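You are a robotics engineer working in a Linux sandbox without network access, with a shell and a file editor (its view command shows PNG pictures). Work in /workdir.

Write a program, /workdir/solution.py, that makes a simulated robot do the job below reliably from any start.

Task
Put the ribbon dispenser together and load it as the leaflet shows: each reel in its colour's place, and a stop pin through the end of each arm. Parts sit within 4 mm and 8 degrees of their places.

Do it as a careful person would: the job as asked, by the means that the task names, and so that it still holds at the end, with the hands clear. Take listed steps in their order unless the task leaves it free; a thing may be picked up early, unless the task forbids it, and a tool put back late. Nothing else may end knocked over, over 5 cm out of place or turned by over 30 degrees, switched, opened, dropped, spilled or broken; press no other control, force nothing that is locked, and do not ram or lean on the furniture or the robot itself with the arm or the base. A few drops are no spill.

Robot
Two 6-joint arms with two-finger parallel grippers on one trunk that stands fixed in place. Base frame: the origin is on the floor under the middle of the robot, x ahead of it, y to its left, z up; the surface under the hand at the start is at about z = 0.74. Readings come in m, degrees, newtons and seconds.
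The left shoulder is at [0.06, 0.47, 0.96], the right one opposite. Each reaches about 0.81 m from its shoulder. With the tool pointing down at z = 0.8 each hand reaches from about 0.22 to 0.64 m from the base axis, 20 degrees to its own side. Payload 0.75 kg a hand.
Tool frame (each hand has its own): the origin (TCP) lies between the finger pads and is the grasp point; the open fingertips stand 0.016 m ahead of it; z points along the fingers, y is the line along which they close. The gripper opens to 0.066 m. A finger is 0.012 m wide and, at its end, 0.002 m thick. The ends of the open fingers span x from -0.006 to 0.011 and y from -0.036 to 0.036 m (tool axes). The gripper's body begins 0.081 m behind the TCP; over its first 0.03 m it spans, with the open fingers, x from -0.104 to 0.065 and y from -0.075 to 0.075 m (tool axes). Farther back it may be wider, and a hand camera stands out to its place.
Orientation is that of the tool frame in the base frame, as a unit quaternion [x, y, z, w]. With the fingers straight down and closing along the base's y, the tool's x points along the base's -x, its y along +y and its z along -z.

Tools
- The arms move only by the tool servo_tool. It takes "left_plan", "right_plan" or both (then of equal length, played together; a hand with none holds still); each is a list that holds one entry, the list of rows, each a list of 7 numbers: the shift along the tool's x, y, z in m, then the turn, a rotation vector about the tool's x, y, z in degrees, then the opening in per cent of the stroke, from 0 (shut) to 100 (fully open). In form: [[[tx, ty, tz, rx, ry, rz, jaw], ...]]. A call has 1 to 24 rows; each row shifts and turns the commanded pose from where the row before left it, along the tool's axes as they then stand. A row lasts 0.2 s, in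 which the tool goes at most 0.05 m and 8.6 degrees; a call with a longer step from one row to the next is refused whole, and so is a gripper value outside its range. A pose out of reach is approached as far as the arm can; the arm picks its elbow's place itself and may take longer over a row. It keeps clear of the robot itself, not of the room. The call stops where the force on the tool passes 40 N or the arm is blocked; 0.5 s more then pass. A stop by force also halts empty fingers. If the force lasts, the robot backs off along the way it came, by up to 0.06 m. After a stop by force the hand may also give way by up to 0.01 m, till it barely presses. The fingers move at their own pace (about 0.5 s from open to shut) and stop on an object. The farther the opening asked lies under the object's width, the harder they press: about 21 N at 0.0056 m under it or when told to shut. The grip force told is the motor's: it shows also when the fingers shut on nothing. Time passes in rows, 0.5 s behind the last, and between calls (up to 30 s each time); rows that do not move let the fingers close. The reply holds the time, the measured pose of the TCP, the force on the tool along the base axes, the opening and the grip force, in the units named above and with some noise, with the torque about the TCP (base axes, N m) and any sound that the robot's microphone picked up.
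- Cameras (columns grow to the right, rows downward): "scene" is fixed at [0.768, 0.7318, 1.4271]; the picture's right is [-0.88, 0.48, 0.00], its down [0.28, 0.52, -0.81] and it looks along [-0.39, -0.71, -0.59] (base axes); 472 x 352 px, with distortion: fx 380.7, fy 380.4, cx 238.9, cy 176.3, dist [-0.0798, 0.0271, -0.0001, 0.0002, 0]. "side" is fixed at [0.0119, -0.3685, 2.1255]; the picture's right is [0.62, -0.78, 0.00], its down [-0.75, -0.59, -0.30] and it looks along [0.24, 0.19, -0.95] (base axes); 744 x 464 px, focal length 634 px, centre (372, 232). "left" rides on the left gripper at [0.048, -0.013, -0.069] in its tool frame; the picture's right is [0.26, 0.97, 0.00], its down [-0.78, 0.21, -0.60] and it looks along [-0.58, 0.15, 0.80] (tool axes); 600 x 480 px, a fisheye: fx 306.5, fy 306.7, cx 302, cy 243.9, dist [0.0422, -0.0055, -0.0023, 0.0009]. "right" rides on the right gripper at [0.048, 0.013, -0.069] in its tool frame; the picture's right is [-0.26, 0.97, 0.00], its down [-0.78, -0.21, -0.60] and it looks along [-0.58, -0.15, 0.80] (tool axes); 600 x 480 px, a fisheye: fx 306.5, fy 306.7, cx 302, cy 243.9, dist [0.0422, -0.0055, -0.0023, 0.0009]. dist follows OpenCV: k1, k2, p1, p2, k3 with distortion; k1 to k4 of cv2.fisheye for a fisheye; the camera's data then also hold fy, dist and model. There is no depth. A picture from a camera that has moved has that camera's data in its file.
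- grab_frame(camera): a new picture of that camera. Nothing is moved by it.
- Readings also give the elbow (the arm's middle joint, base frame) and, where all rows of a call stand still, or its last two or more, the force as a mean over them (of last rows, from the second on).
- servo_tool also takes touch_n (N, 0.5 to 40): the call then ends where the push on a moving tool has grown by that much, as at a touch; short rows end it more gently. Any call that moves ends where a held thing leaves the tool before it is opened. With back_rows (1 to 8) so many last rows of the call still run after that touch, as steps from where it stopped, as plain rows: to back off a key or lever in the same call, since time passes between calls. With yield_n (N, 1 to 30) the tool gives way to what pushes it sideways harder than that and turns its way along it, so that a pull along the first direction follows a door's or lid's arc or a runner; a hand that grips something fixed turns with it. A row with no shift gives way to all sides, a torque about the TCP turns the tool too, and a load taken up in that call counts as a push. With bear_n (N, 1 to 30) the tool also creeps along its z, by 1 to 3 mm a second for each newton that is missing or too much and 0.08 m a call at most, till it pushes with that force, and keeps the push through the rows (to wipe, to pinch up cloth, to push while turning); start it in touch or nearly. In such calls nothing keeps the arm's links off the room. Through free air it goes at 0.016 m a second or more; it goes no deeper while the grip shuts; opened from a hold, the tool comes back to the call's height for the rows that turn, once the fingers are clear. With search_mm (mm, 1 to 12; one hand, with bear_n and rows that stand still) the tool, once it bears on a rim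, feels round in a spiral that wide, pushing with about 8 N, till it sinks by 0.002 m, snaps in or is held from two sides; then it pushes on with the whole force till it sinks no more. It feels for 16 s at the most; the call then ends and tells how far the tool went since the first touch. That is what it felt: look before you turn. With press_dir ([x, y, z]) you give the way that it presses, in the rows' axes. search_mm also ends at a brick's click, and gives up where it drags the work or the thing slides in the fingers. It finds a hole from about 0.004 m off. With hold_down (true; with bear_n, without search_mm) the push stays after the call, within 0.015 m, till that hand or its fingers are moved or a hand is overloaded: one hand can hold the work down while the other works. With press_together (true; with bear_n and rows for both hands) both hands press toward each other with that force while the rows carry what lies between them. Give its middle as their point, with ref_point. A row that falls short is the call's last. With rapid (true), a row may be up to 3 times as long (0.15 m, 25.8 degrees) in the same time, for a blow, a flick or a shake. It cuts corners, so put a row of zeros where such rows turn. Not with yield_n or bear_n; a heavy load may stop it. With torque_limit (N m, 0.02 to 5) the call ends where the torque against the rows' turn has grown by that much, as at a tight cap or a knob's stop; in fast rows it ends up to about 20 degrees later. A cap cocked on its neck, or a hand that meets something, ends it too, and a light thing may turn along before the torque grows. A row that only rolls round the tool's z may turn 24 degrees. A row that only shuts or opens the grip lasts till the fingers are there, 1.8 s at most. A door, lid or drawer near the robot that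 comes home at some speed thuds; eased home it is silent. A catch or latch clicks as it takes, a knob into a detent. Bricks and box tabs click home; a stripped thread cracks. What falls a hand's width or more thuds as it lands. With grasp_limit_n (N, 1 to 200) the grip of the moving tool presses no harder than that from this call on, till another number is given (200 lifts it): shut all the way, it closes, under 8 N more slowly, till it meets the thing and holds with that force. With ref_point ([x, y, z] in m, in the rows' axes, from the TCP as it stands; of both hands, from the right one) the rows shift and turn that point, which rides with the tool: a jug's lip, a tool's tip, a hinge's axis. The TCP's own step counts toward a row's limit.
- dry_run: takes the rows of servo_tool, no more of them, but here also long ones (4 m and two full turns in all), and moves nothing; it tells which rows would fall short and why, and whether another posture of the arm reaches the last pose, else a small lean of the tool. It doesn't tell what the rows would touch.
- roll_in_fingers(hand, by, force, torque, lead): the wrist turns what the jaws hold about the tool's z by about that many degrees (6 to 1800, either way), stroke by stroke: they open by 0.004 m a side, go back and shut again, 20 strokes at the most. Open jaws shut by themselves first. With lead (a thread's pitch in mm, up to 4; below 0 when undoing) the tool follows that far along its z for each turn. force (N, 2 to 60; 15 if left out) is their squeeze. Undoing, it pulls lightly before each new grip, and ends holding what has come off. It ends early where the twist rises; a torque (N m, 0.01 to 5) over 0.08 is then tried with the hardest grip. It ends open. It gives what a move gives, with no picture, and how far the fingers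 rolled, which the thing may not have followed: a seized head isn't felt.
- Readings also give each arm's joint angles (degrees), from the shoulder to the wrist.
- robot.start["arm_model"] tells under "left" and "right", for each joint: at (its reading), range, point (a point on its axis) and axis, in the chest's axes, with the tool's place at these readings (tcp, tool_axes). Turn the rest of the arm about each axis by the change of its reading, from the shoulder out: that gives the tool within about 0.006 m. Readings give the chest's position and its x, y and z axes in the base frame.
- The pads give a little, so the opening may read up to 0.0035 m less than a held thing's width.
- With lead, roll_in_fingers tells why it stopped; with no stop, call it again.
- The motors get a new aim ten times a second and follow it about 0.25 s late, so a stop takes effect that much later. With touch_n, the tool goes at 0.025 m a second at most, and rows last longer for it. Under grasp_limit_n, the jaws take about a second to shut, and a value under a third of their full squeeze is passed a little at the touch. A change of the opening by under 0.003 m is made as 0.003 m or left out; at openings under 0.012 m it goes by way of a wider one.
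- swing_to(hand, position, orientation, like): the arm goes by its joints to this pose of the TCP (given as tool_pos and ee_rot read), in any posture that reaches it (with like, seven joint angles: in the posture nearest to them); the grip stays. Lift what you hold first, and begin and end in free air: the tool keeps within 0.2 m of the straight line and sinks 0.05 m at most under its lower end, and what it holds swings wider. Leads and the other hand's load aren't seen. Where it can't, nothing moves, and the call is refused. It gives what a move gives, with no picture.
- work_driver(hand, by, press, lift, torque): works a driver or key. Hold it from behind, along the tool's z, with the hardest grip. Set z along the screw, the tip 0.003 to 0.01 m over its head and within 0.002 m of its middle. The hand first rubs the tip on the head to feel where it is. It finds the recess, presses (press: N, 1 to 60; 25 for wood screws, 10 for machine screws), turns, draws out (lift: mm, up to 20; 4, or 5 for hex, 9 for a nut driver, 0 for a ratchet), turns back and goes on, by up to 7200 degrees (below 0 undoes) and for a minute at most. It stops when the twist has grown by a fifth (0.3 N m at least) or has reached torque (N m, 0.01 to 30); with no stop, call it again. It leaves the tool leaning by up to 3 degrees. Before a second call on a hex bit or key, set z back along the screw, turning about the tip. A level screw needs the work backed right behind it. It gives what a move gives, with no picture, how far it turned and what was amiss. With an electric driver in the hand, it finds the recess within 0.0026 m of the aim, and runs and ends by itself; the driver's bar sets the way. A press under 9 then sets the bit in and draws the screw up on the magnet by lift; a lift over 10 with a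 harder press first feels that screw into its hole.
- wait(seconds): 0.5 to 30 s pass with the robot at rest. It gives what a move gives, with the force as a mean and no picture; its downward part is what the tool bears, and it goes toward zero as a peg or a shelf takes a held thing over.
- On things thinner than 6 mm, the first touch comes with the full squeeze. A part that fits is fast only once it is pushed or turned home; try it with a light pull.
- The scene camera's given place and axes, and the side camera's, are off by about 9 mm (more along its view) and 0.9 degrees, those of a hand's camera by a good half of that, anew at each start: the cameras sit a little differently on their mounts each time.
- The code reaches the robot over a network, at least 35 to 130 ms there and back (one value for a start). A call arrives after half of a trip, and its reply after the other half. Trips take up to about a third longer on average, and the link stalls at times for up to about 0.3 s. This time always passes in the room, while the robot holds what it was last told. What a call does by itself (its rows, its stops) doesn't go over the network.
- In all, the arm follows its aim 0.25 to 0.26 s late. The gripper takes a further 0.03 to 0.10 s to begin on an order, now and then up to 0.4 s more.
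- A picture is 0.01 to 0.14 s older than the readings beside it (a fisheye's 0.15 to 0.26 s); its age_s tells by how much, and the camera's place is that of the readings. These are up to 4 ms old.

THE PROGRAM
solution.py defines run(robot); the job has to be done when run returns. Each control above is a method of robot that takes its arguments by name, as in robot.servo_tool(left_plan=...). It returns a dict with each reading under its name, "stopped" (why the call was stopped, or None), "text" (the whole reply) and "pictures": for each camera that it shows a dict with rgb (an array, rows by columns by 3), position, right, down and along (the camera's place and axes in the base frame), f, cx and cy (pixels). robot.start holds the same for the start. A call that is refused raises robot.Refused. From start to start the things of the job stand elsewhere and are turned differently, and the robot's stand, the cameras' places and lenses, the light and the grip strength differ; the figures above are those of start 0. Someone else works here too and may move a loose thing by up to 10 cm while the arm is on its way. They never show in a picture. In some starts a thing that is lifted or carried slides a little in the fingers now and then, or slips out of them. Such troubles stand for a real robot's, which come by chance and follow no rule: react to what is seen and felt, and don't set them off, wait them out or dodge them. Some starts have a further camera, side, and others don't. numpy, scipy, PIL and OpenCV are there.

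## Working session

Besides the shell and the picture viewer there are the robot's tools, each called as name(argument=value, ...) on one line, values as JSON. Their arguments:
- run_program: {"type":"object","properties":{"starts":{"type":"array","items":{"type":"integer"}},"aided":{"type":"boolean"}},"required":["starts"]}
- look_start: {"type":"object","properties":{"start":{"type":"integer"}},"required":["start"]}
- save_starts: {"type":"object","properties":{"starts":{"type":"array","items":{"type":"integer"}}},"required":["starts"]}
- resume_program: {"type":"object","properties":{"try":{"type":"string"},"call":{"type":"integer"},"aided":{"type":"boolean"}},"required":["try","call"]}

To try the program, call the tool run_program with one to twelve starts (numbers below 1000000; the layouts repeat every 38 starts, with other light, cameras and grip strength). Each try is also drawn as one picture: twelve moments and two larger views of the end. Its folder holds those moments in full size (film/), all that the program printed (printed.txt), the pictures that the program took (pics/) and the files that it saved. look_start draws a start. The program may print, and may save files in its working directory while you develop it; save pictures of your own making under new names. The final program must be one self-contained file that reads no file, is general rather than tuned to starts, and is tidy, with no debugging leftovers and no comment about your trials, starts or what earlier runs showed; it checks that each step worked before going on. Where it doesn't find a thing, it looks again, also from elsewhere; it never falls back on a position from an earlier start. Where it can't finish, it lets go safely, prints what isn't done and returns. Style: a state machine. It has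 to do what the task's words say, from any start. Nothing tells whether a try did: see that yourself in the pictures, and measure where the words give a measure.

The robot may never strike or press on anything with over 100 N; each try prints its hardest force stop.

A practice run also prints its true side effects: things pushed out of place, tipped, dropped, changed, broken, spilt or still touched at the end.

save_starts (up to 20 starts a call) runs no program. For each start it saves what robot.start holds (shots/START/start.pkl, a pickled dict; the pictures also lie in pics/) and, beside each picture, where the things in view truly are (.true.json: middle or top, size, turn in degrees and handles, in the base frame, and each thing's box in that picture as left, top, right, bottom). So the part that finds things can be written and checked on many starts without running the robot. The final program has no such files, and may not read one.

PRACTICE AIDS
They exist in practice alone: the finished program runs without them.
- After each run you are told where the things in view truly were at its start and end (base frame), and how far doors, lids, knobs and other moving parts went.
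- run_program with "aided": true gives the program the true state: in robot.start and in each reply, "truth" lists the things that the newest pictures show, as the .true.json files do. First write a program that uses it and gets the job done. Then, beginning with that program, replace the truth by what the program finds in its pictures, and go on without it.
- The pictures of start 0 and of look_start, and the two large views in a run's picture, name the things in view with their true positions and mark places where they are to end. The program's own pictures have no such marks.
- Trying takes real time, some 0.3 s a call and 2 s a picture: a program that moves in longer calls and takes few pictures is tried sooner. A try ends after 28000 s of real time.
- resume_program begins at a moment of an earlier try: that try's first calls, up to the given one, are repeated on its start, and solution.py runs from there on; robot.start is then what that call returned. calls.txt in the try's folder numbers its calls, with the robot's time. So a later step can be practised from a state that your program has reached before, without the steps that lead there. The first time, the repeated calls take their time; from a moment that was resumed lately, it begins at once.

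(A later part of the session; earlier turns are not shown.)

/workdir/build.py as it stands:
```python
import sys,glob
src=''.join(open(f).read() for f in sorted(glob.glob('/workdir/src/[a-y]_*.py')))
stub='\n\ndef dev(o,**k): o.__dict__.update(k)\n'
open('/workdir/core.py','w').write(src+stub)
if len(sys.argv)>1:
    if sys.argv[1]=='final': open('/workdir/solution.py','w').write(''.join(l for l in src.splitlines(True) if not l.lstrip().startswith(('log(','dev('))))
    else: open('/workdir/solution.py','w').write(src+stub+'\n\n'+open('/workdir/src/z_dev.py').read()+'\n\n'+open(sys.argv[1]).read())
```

```bash
cd /workdir; cat src/f_motion.py
```

```text
# ---------------------------------------------------------------- keeping clear

class Trouble(Exception):
    """A step can't be done or didn't work."""


class Refusal(Trouble):
    """The robot refused a call and did not move."""


class Room:
    """What one arm, with what it holds, has to keep clear of as things stand now."""

    def __init__(self, world, hand, width=None, ignore=(), alone=False):
        self.world, self.hand = world, hand
        held = [part for part in world.parts if part.parent is world.tool[hand]]
        self.balls = np.vstack([hand_balls(world.chain[hand].width if width is None else width)]
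                               + [carry(part.pose, part.shape.balls) for part in held])
        solids = [np.array([[0, 0, 1, -TABLE]]), TRUNK] + world.fences
        for part in world.parts:
            if part not in held and part not in ignore:
                T = world.pose(part)
                solids += [np.c_[planes[:, :3] @ T[:3, :3].T, planes[:, 3] - planes[:, :3] @ T[:3, :3].T @ T[:3, 3]]
                           for planes in part.shape.solids]
        self.planes = np.vstack(solids).astype(np.float32)
        self.starts = np.cumsum([0] + [len(planes) for planes in solids[:-1]])
        far = world.chain[OTHER[hand]]
        self.far = self.body(far.hand, far.joints, hand_balls(far.width)) + [0, 0, 10 * alone, 0]

    def body(self, hand, joints, balls):
        return np.vstack([carry(self.world.tool_at(hand, joints), balls), arm_balls(hand, joints)])

    def gap(self, joints, apart=0.025):
        """The least distance from things at these joint angles; from the other arm, what is over apart."""
        balls = self.body(self.hand, joints, self.balls)
        heights = np.c_[balls[:, :3], np.ones(len(balls))].astype(np.float32) @ self.planes.T
        things = (np.maximum.reduceat(heights, self.starts, axis=1).min(1) - balls[:, 3]).min()
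        arm = (cdist(balls[:, :3], self.far[:, :3]) - balls[:, 3:] - self.far[:, 3]).min()
        return min(things, arm - apart)

    def free(self, a, b, margin):
        """Whether the straight way of the joints is clear; near its ends it may be as tight as they are."""
        length = np.abs(b - a) @ LEVERS
        ends = self.gap(a) - 0.002, self.gap(b) - 0.002
        for s in np.linspace(0, 1, int(length / 0.02) + 2)[1:-1]:
            wanted = min(margin, ends[0] + 0.1 * s * length, ends[1] + 0.1 * (1 - s) * length)
            if self.gap(a + s * (b - a)) < wanted:
                return False
        return True

    def route(self, start, goal):
        """Joint angles to pass on the way to a goal, the goal included, with as wide a margin as can be had."""
        world, hand, random = self.world, self.hand, self.world.random
        ends = [world.tool_at(hand, q) for q in (start, goal)]
        for margin, attempts in ((0.025, 40), (0.011, 80), (0.004, 200)):
            if self.free(start, goal, margin):
                return [goal]
            for attempt in range(attempts):
                rise = min(0.03 + 0.02 * attempt, random.uniform(0.02, 0.25))
                scatter = min(0.003 * attempt, 0.08)
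                vias = [shift(rise * (Z - random.uniform(0, 0.8) * T[:3, 2]) + scatter * random.standard_normal(3)) @ T
                        @ turn(3 * scatter * random.standard_normal(3)) for T in ends]
                vias = [q for q in (world.joints_for(hand, T) for T in vias) if q is not None and self.gap(q) > margin]
                for way in [[q] for q in vias] + [vias] * (len(vias) == 2):
                    if all(self.free(a, b, margin) for a, b in zip([start] + way, way + [goal])):
                        return way + [goal]
        raise Trouble(f'there is no clear way for the {hand} arm')


# ---------------------------------------------------------------- driving the arms

LEVERS = np.array([0.6, 0.6, 0.45, 0.2, 0.22, 0.1])
STIFFNESS = np.array([43, 265, 227, 78, 37, 10.4])
RUN_UP = 0.012
SCATTER = rad([0.06, 0.08, 0.1, 0.1, 0.09, 0.12])


def wrist_radius(q):
    return UPPER_ARM[0] * np.cos(q[1]) + UPPER_ARM[2] * np.sin(q[1]) + FOREARM * np.sin(q[1] + q[2])


def sag(q):
    """How far the command of each joint lies from where the arm's weight lets it rest."""
    return rad([0.0, -2.52 * wrist_radius(q), -0.18 - 0.9 * wrist_radius(q), 0.0, 0.0, 0.0])


def play(hand, q):
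    """How far the command of each joint has to lead it before its friction lets it move."""
    return rad([0.28 - 0.045 * SIDE[hand], 1.6 * wrist_radius(q), 0.48, 0.13, 0.12, 0.3])


class Arm:
    """One arm. Its joints stick: each trails its command by its play, to either side of a slowly changing lag."""

    def __init__(self, rig, hand):
        self.rig, self.world, self.hand = rig, rig.world, hand
        self.tool, self.chain = self.world.tool[hand], self.world.chain[hand]
        self.opening, self.lag, self.way_out, self.course = STROKE, np.zeros(6), None, None
        self.relax()

    @property
    def pose(self):
        return self.world.pose(self.tool)

    @property
    def width(self):
        return self.chain.width

    def at_rest(self):
        """The command at which the joints stay where they are without straining."""
        return self.chain.joints + sag(self.chain.joints) + self.lag

    def reach(self, T):
        joints = self.world.joints_for(self.hand, T, 0.0)
        if joints is None:
            raise Trouble(f'out of reach for the {self.hand} arm')
        return joints

    def relax(self):
        """Takes in that the robot has given up its command and rests where it is."""
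        self.command, self.command_known, self.strain = self.at_rest(), False, np.zeros(6)
        self.aim = forward(self.hand, self.command)

    def row(self, T):
        """The row that takes the commanded pose to T, in the round numbers that the robot works with."""
        step = twist_of(inverse(self.aim) @ T)
        way, spin = step[:3].round(4), deg(step[3:]).round(1)
        self.aim = self.aim @ nudge(np.r_[way, rad(spin)])
        return [*way.tolist(), *spin.tolist(), round(100 * self.opening / STROKE, 1)]

    def steps(self, start, goal):
        """Joint angles from start (left out) to goal, each within a row's reach of the one before."""
        for n in itertools.count(int(np.abs(goal - start).sum() / rad(12)) + 1):
            path = np.linspace(start, goal, n + 1)
            poses = [forward(self.hand, q) for q in path]
            moves = np.array([twist_of(inverse(A) @ B) for A, B in zip(poses, poses[1:])])
            if norm(moves[:, :3], axis=1).max() < 0.035 and norm(moves[:, 3:], axis=1).max() < rad(7):
                return list(path[1:])

    def send(self, commands, **options):
        """Commands joint angles, as rows of tool steps. Gives whether all rows ran."""
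        path = [self.command]
        for goal in commands:
            path += self.steps(path[-1], goal)
        for first in range(1, len(path), 24):
            aim, rows = self.aim, [self.row(forward(self.hand, q)) for q in path[first:first + 24]]
            try:
                reply = self.rig.call('servo_tool', **{self.hand + '_plan': [rows]}, **options)
            except Refusal:
                self.aim = aim
                raise
            self.command, stopped = path[first + len(rows) - 1], reply['stopped'] or 'short' in reply['text']
            if stopped:
                self.relax()
            self.rig.check_loads()
            if stopped:
                return False
        return True

    def follow(self, path, free=True, **options):
        """Leads the joints through some angles, making up for their play. In free air the lag is learnt."""
        start = last = self.chain.joints.copy()
        lead, way, commands = self.command - self.strain - start, np.zeros(6), []
        self.strain = np.zeros(6)
        for joints in path:
            moving = np.abs(joints - last) > rad(0.02)
            way = np.where(moving, np.sign(joints - last), way)
            lead = np.where(moving, sag(joints) + self.lag + way * play(self.hand, joints), lead)
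            commands.append(joints + lead)
            last = np.where(moving, joints, last)
        done = self.send(commands, **options)
        if done and free and self.command_known:
            self.lag += 0.4 * (way != 0) * (self.command - self.at_rest() - way * play(self.hand, last))
        return done

    def glide(self, T, step=0.01, **options):
        """Moves the tool along a straight line."""
        return self.follow([self.reach(P) for P in line(self.pose, T, step)], **options)

    def bear(self, goal, force, point, **options):
        """Leads the tool to a pose in touch with something, on which a point of it then exerts a force."""
        poses = line(self.pose, goal, 0.002, rad(1))
        poses += poses[-1:] * (5 - len(poses))
        last, way, commands = self.chain.joints, np.zeros(6), []
        for k, T in enumerate(poses):
            joints, push = self.reach(T), force @ T[:3, :3]
            strain = np.r_[push, np.cross(point, push)] @ jacobian(self.hand, joints) / STIFFNESS
            way = np.clip(way + (joints - last) / rad(0.1), -1, 1)
            share = min(1.0, (k + 1) / (0.6 * len(poses)))
            lead = sag(joints) + self.lag + way * play(self.hand, joints)
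            commands.append(joints + lead + share * strain + (1 - share) * self.strain)
            last = joints
        self.strain = strain
        return self.send(commands, **options)

    def anchor(self):
        """Makes the command known again by giving it as a pose in the base frame."""
        T, s, q = forward(self.hand, self.command), SIDE[self.hand], deg(self.command).tolist()
        position, quaternion = T[:3, 3].round(4).tolist(), Rotation.from_matrix(T[:3, :3]).as_quat().round(3).tolist()
        try:
            reply = self.rig.call('swing_to', hand=self.hand, position=position, orientation=quaternion,
                                  like=[-s * q[0], q[1], 0.0, q[2], -s * q[3], q[4], -s * q[5]])
        except Refusal:
            return
        self.aim = shift(position) @ turn(Rotation.from_quat(quaternion).as_rotvec())
        self.command_known = not reply['stopped']

    def mark_exit(self, way, further=0.0):
        """Notes the way out of the close quarters that lie ahead; it ends abreast of the tool, or further out."""
        self.way_out = way, self.pose[:3, 3] @ way + further

    def leave(self):
        """Takes the way out of close quarters, if the hand is in any."""
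        if self.way_out is not None:
            (way, end), self.way_out = self.way_out, None
            poses = line(self.pose, shift(way * max(end - self.pose[:3, 3] @ way, 0)) @ self.pose, 0.006)
            path = [self.world.joints_for(self.hand, T, -rad(4)) for T in poses]
            self.follow([joints for joints in path if joints is not None], free=False)

    def travel(self, T):
        """Takes the tool through free air to a pose, round whatever stands in the way."""
        self.leave()
        goal = self.reach(T)
        for _ in range(3):
            room = Room(self.world, self.hand)
            if room.gap(goal) < -0.002:
                raise Trouble(f'there is no room for the {self.hand} hand')
            if not self.command_known and room.gap(self.chain.joints) > 0.015:
                self.anchor()
            way = room.route(self.chain.joints, goal)
            before = ([self.chain.joints] + way)[-2]
            rest = np.abs(goal - before) @ LEVERS
            ease = [goal + (before - goal) * left / rest for left in (0.03, 0.015, 0.005) if left < rest]
            if self.follow(way[:-1] + ease + [goal]):
                if not self.command_known and room.gap(self.chain.joints) > 0.015:
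                    self.anchor()
                return
        raise Trouble(f'the {self.hand} arm was stopped on its way')

    def miss(self, T, point):
        """The twist that takes a frame fixed in the tool to where it is when the tool is at T."""
        return twist_of(inverse(self.pose @ point) @ T @ point)

    def trim(self, T, point, tolerance, free=True):
        """One small step toward T, by those joints whose own scatter does the least harm to the point."""
        J = adjoint(inverse(point)) @ jacobian(self.hand, self.chain.joints) / tolerance[:, None]
        wanted, best = self.miss(T, point) / tolerance, (np.inf, None)
        for used in itertools.product((False, True), repeat=6):
            part = J * used
            step = np.linalg.solve(part.T @ part + np.eye(6) / rad(8) ** 2, part.T @ wanted)
            cost = norm(part @ step - wanted) ** 2 + norm(part * SCATTER) ** 2
            best = min(best, (cost, step), key=lambda pair: pair[0])
        return self.follow([self.chain.joints + best[1] * k for k in (0.6, 1.0)], free)

    def settle(self, T, mm=1.0, degrees=1.5, point=np.eye(4), tries=6):
        """Trims until a frame fixed in the tool is within the tolerances, given along and about its own axes, or
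        until something holds it off."""
        tolerance = np.sqrt(np.diag(spread(np.array(mm), np.array(degrees))))
        for _ in range(tries):
            before = self.miss(T, point)
            if np.abs(before / tolerance).max() < 1:
                return
            self.trim(T, point, tolerance)
            after = self.miss(T, point)[:3]
            if norm(after) > 0.009:
                raise Trouble(f'the {self.hand} hand is blocked')
            if norm(after) > 0.0045 and norm(after - before[:3]) < 0.0015:
                return

    def run(self, start, end):
        """Drives along the course between two distances from its goal, with all play taken up in its direction."""
        goal, way = self.course
        sense = np.sign(self.reach(goal) - self.reach(shift(-RUN_UP * way) @ goal))
        commands = []
        for share in np.sin(np.linspace(0, np.pi / 2, int(4 + (end - start) / 0.005))):
            distance = start + share * (end - start)
            joints, behind = self.reach(shift(distance * way) @ goal), rad(0.5) * min(distance / RUN_UP, 0)
            commands.append(joints + sag(joints) + self.lag + sense * (play(self.hand, joints) + behind))
        if start < 0:
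            commands = 2 * [commands[0] - 2 * sense * play(self.hand, commands[0])] + commands
        self.strain = np.zeros(6)
        self.send(commands)

    def line_up(self, target, way, point, mm, look):
        """Again and again brings a point of the tool to a target, which each look corrects, to within a distance
        across a way, and yields how far short of it the point is. The target depends on the number of yields so far.

        The arm takes the same run-up each time, so that its error repeats and can be aimed off."""
        aim, hits, misses = -0.002 * way, 0, 0
        for landing in range(40):
            T = target(hits)
            self.course = shift(aim) @ T, way
            self.run(-RUN_UP, 0)
            aim = aim + max(1 / (landing + 1), 0.3) * np.clip(apply(T - self.pose, point), -0.005, 0.005)
            look()
            miss = apply(target(hits) - self.pose, point)
            log('    lined', (miss * 1000).round(2), (aim * 1000).round(2))
            if norm(np.cross(miss, way)) < mm * MM * (1 + 0.2 * misses) and abs(miss @ way) < 0.003:
                hits, misses = hits + 1, -1
                yield miss @ way
            misses += 1
            if misses > 12 or hits > 9:
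                return

    def grip(self, opening, force=200):
        self.opening = float(np.clip(opening, 0, STROKE))
        self.send([self.command], grasp_limit_n=force)


class Rig:
    """The robot's controls, with every reply passed on to the estimate."""

    def __init__(self, robot, world):
        self.robot, self.world = robot, world
        self.take(robot.start)
        self.arms = {hand: Arm(self, hand) for hand in SIDE}

    def take(self, reply):
        self.reply = reply
        for hand in SIDE:
            self.world.track(hand, read_joints(reply, hand), reply[hand + '_gripper_width'])

    def call(self, tool, **arguments):
        try:
            self.take(getattr(self.robot, tool)(**arguments))
        except self.robot.Refused as refusal:
            raise Refusal(f'the robot refused a call: {refusal}')
        return self.reply

    def slipped(self):
        """The parts that should be in a hand whose fingers have shut."""
        loads = [(self.world.load(hand), arm.width) for hand, arm in self.arms.items()]
        return [part for part, width in loads if part is not None and width < 0.4 * part.shape.girth]

    def check_loads(self):
        for part in self.slipped():
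            raise Trouble(f'the {part.name} has slipped out of the fingers')

    def view(self, hand):
        """A picture from a hand's camera, taken when the arms are at rest."""
        self.call('wait', seconds=0.5)
        self.check_loads()
        picture = self.robot.grab_frame(camera=hand)['pictures'][hand]
        chain = self.world.chain[hand]
        view = View(picture, hand, chain.joints, chain.width)
        self.world.begin(view)
        return view
```

```bash
cd /workdir && python3 build.py final && python3 -c "import solution" && wc -l solution.py && awk 'length>120' solution.py; grep -n "log(\|tp(\|dev(\|open(\|pickle\|truth" solution.py; python3 -m pyflakes solution.py 2>&1 | head; sed -n 1,215p solution.py
```

```text
2398 solution.py
898:        shades = np.log(chart.rgb / whites.get(view.hand, 255)).transpose(2, 0, 1)
928:        red, green, blue = np.log((cv2.blur(view.rgb, (3, 3)) + 1.0) / white).transpose(2, 0, 1)
python3.13: No module named pyflakes
"""Put the ribbon dispenser together and load it as its leaflet shows.

The hand cameras fit the known outlines of the parts. A Kalman filter keeps the place of every part and
learns the errors of both arms from the same fits. A state machine works through the leaflet's steps.
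Lengths are in metres and angles in radians; a pose is a 4 x 4 matrix.
"""
import copy
import itertools
from collections import Counter, deque

import cv2
import numpy as np
from scipy import ndimage
from scipy.spatial import ConvexHull
from scipy.spatial.distance import cdist
from scipy.spatial.transform import Rotation

rad, deg, norm = np.radians, np.degrees, np.linalg.norm
X, Y, Z = np.eye(3)
MM = 0.001


# ---------------------------------------------------------------- geometry

def unit(v):
    v = np.asarray(v, float)
    return v / (norm(v, axis=-1, keepdims=True) + 1e-15)


def turn(vector):
    """The pose that turns by a rotation vector."""
    T = np.eye(4)
    T[:3, :3] = cv2.Rodrigues(np.asarray(vector, float))[0]
    return T


def shift(vector):
    T = np.eye(4)
    T[:3, 3] = vector
    return T


def nudge(twist):
    """The pose that shifts by the first three numbers and turns by the last three."""
    T = turn(twist[3:])
    T[:3, 3] = twist[:3]
    return T


def twist_of(T):
    return np.r_[T[:3, 3], Rotation.from_matrix(T[:3, :3]).as_rotvec()]


def inverse(T):
    out = np.eye(4)
    out[:3, :3] = T[:3, :3].T
    out[:3, 3] = -T[:3, 3] @ T[:3, :3]
    return out


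def apply(T, points):
    return np.asarray(points) @ T[:3, :3].T + T[:3, 3]


def adjoint(T):
    """Carries a twist from the frame T into the frame that T is given in."""
    R, (x, y, z) = T[:3, :3], T[:3, 3]
    out = np.zeros((6, 6))
    out[:3, :3] = out[3:, 3:] = R
    out[:3, 3:] = np.array([[0, -z, y], [z, 0, -x], [-y, x, 0]]) @ R
    return out


def frame(position, z, y):
    """The pose at a position with this z axis and a y axis as near to the given one as can be."""
    z = unit(z)
    y = unit(y - z * (z @ y))
    T = shift(position)
    T[:3, :3] = np.c_[np.cross(y, z), y, z]
    return T


def standing(x, y, z, yaw=0.0):
    return shift([x, y, z]) @ turn(Z * yaw)


def yaw_of(T):
    return np.arctan2(T[1, 0], T[0, 0])


def heading(angle):
    return np.array([np.cos(angle), np.sin(angle), 0.0])


def bearing(way):
    return np.arctan2(way[1], way[0])


def wrap(angle, period=2 * np.pi):
    return (angle + period / 2) % period - period / 2


def angle_between(a, b):
    return np.arccos(np.clip(unit(a) @ unit(b), -1, 1))


def line(A, B, step, turn_step=rad(6)):
    """Poses on the straight way from A (left out) to B."""
    way, spin = B[:3, 3] - A[:3, 3], twist_of(inverse(A) @ B)[3:]
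    n = int(max(1, np.ceil(norm(way) / step), np.ceil(norm(spin) / turn_step)))
    return [shift(way * k / n) @ A @ turn(spin * k / n) for k in range(1, n + 1)]


def spread(mm, degrees):
    """The covariance of a pose from deviations along and about its axes."""
    return np.diag(np.r_[np.ones(3) * mm * MM, np.ones(3) * rad(degrees)] ** 2)


# ---------------------------------------------------------------- the robot's build

SIDE = {'left': 1, 'right': -1}
OTHER = {'left': 'right', 'right': 'left'}
SHOULDER = {hand: np.array([0.06, 0.47 * s, 0.96]) for hand, s in SIDE.items()}
UPPER_ARM, FOREARM, HAND_LENGTH = np.array([0.05955, 0.0, 0.3]), 0.3, 0.1997
JOINT_AXES = (Z, Y, Y, Z, Y, Z)
JOINT_LOW, JOINT_HIGH = rad([-175, -104, 22, -175, 6, -175]), rad([175, 70, 178, 175, 126, 175])
STROKE = 0.066
CAMERA_MOUNT = {hand: frame([0.0478, -0.0127 * s, -0.0695], [-0.5767, 0.1527 * s, 0.8026],
                            np.array([-0.7759, 0.2054 * s, -0.5965])) for hand, s in SIDE.items()}


def links(hand, q):
    """The frames of the six joints and of the tool at the joint angles q."""
    steps = (SHOULDER[hand], 0 * Z, UPPER_ARM, FOREARM * Z, 0 * Z, 0 * Z)
    frames, T = [], np.eye(4)
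    for step, axis, angle in zip(steps, JOINT_AXES, q):
        T = T @ shift(step) @ turn(axis * angle)
        frames.append(T)
    return frames + [T @ shift(HAND_LENGTH * Z)]


def forward(hand, q):
    return links(hand, q)[-1]


def jacobian(hand, q):
    """The tool's twist, in its own axes, for a unit turn of each joint."""
    *joints, tool = links(hand, q)
    back = inverse(tool)
    return np.array([adjoint(back @ T)[:, 3:] @ axis for T, axis in zip(joints, JOINT_AXES)]).T


def leeway(q):
    """How far the joints are from their limits, from a stretched elbow and from a straight wrist."""
    return min((q - JOINT_LOW).min(), (JOINT_HIGH - q).min())


def solve(hand, T):
    """The joint angles (elbow up, wrist bent forward) that give the tool pose T, or None."""
    wrist = T[:3, 3] - HAND_LENGTH * T[:3, 2] - SHOULDER[hand]
    upper, crook = norm(UPPER_ARM), np.arctan2(UPPER_ARM[0], UPPER_ARM[2])
    cosine = (wrist @ wrist - upper ** 2 - FOREARM ** 2) / (2 * upper * FOREARM)
    if abs(cosine) > 1:
        return None
    bend = np.arccos(cosine)
    waist = np.arctan2(wrist[1], wrist[0])
    lean = (np.arctan2(np.hypot(*wrist[:2]), wrist[2]) - crook
            - np.arctan2(FOREARM * np.sin(bend), upper + FOREARM * np.cos(bend)))
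    M = (turn(Z * waist) @ turn(Y * (lean + bend + crook)))[:3, :3].T @ T[:3, :3]
    return np.array([waist, lean, bend + crook, np.arctan2(M[1, 2], M[0, 2]), np.arccos(np.clip(M[2, 2], -1, 1)),
                     np.arctan2(M[2, 1], -M[2, 0])])


def read_joints(reply, hand):
    """An arm's joint angles from a reply, refined by the tool's pose, which is told more finely."""
    s, told = SIDE[hand], rad(reply[hand + '_joint angles'])
    q = np.array([-s * told[0], told[1], told[3], -s * told[4], told[5], -s * told[6]])
    T = shift(reply[hand + '_tool_pos'])
    T[:3, :3] = Rotation.from_quat(reply[hand + '_ee_rot']).as_matrix()
    scale = np.repeat([10.0, 0.8], 3)
    J = jacobian(hand, q) * scale[:, None]
    return q + np.linalg.solve(J.T @ J + np.eye(6), J.T @ (scale * twist_of(inverse(forward(hand, q)) @ T)))


def finger_corners(width, side, heights):
    """Corners of a finger's cross-sections at some distances from its tip, in the tool frame."""
    corners = []
    for h in heights:
        inner, outer = width / 2 + 0.05 * h, width / 2 + min(0.0025 + 0.42 * h, 0.028)
        corners += [[x, side * y, 0.016 - h] for y in (inner, outer)
                    for x in (max(-0.001 - 0.36 * h, -0.026), min(0.009 + 0.25 * h, 0.026))]
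    return np.array(corners)


def hand_balls(width):
    """Balls (x, y, z, radius) in the tool frame that stand for the fingers, the gripper and its cameras."""
    fingers = np.vstack([finger_corners(width, s, (0, 0.008, 0.018, 0.03, 0.042, 0.054, 0.066, 0.08)) for s in (1, -1)])
    fingers = np.vstack([fingers * [share, 1, 1] for share in (1, 0.35)])
    body = [[x, y, -0.093, 0.013] for x in (-0.013, 0.013) for y in np.linspace(-0.063, 0.063, 7)]
    body += [[0.052, y, -0.082, 0.018] for y in (-0.012, 0.012)] + [[0.035, 0, -0.11, 0.022]]
    body += [[-0.082, 0, -0.123, 0.029], [-0.045, 0, -0.125, 0.024], [0, 0, -0.135, 0.042], [0, 0, -0.19, 0.04]]
    return np.vstack([np.c_[fingers, np.zeros(len(fingers))], body])


def arm_balls(hand, q):
    """Balls in the base frame that stand for the forearm."""
    elbow, wrist = (T[:3, 3] for T in links(hand, q)[2:4])
    return np.c_[np.linspace(elbow, wrist, 8), np.full(8, 0.038)]


def carry(T, balls):
    return np.c_[apply(T, balls[:, :3]), balls[:, 3]]


# ---------------------------------------------------------------- the parts' shapes
```

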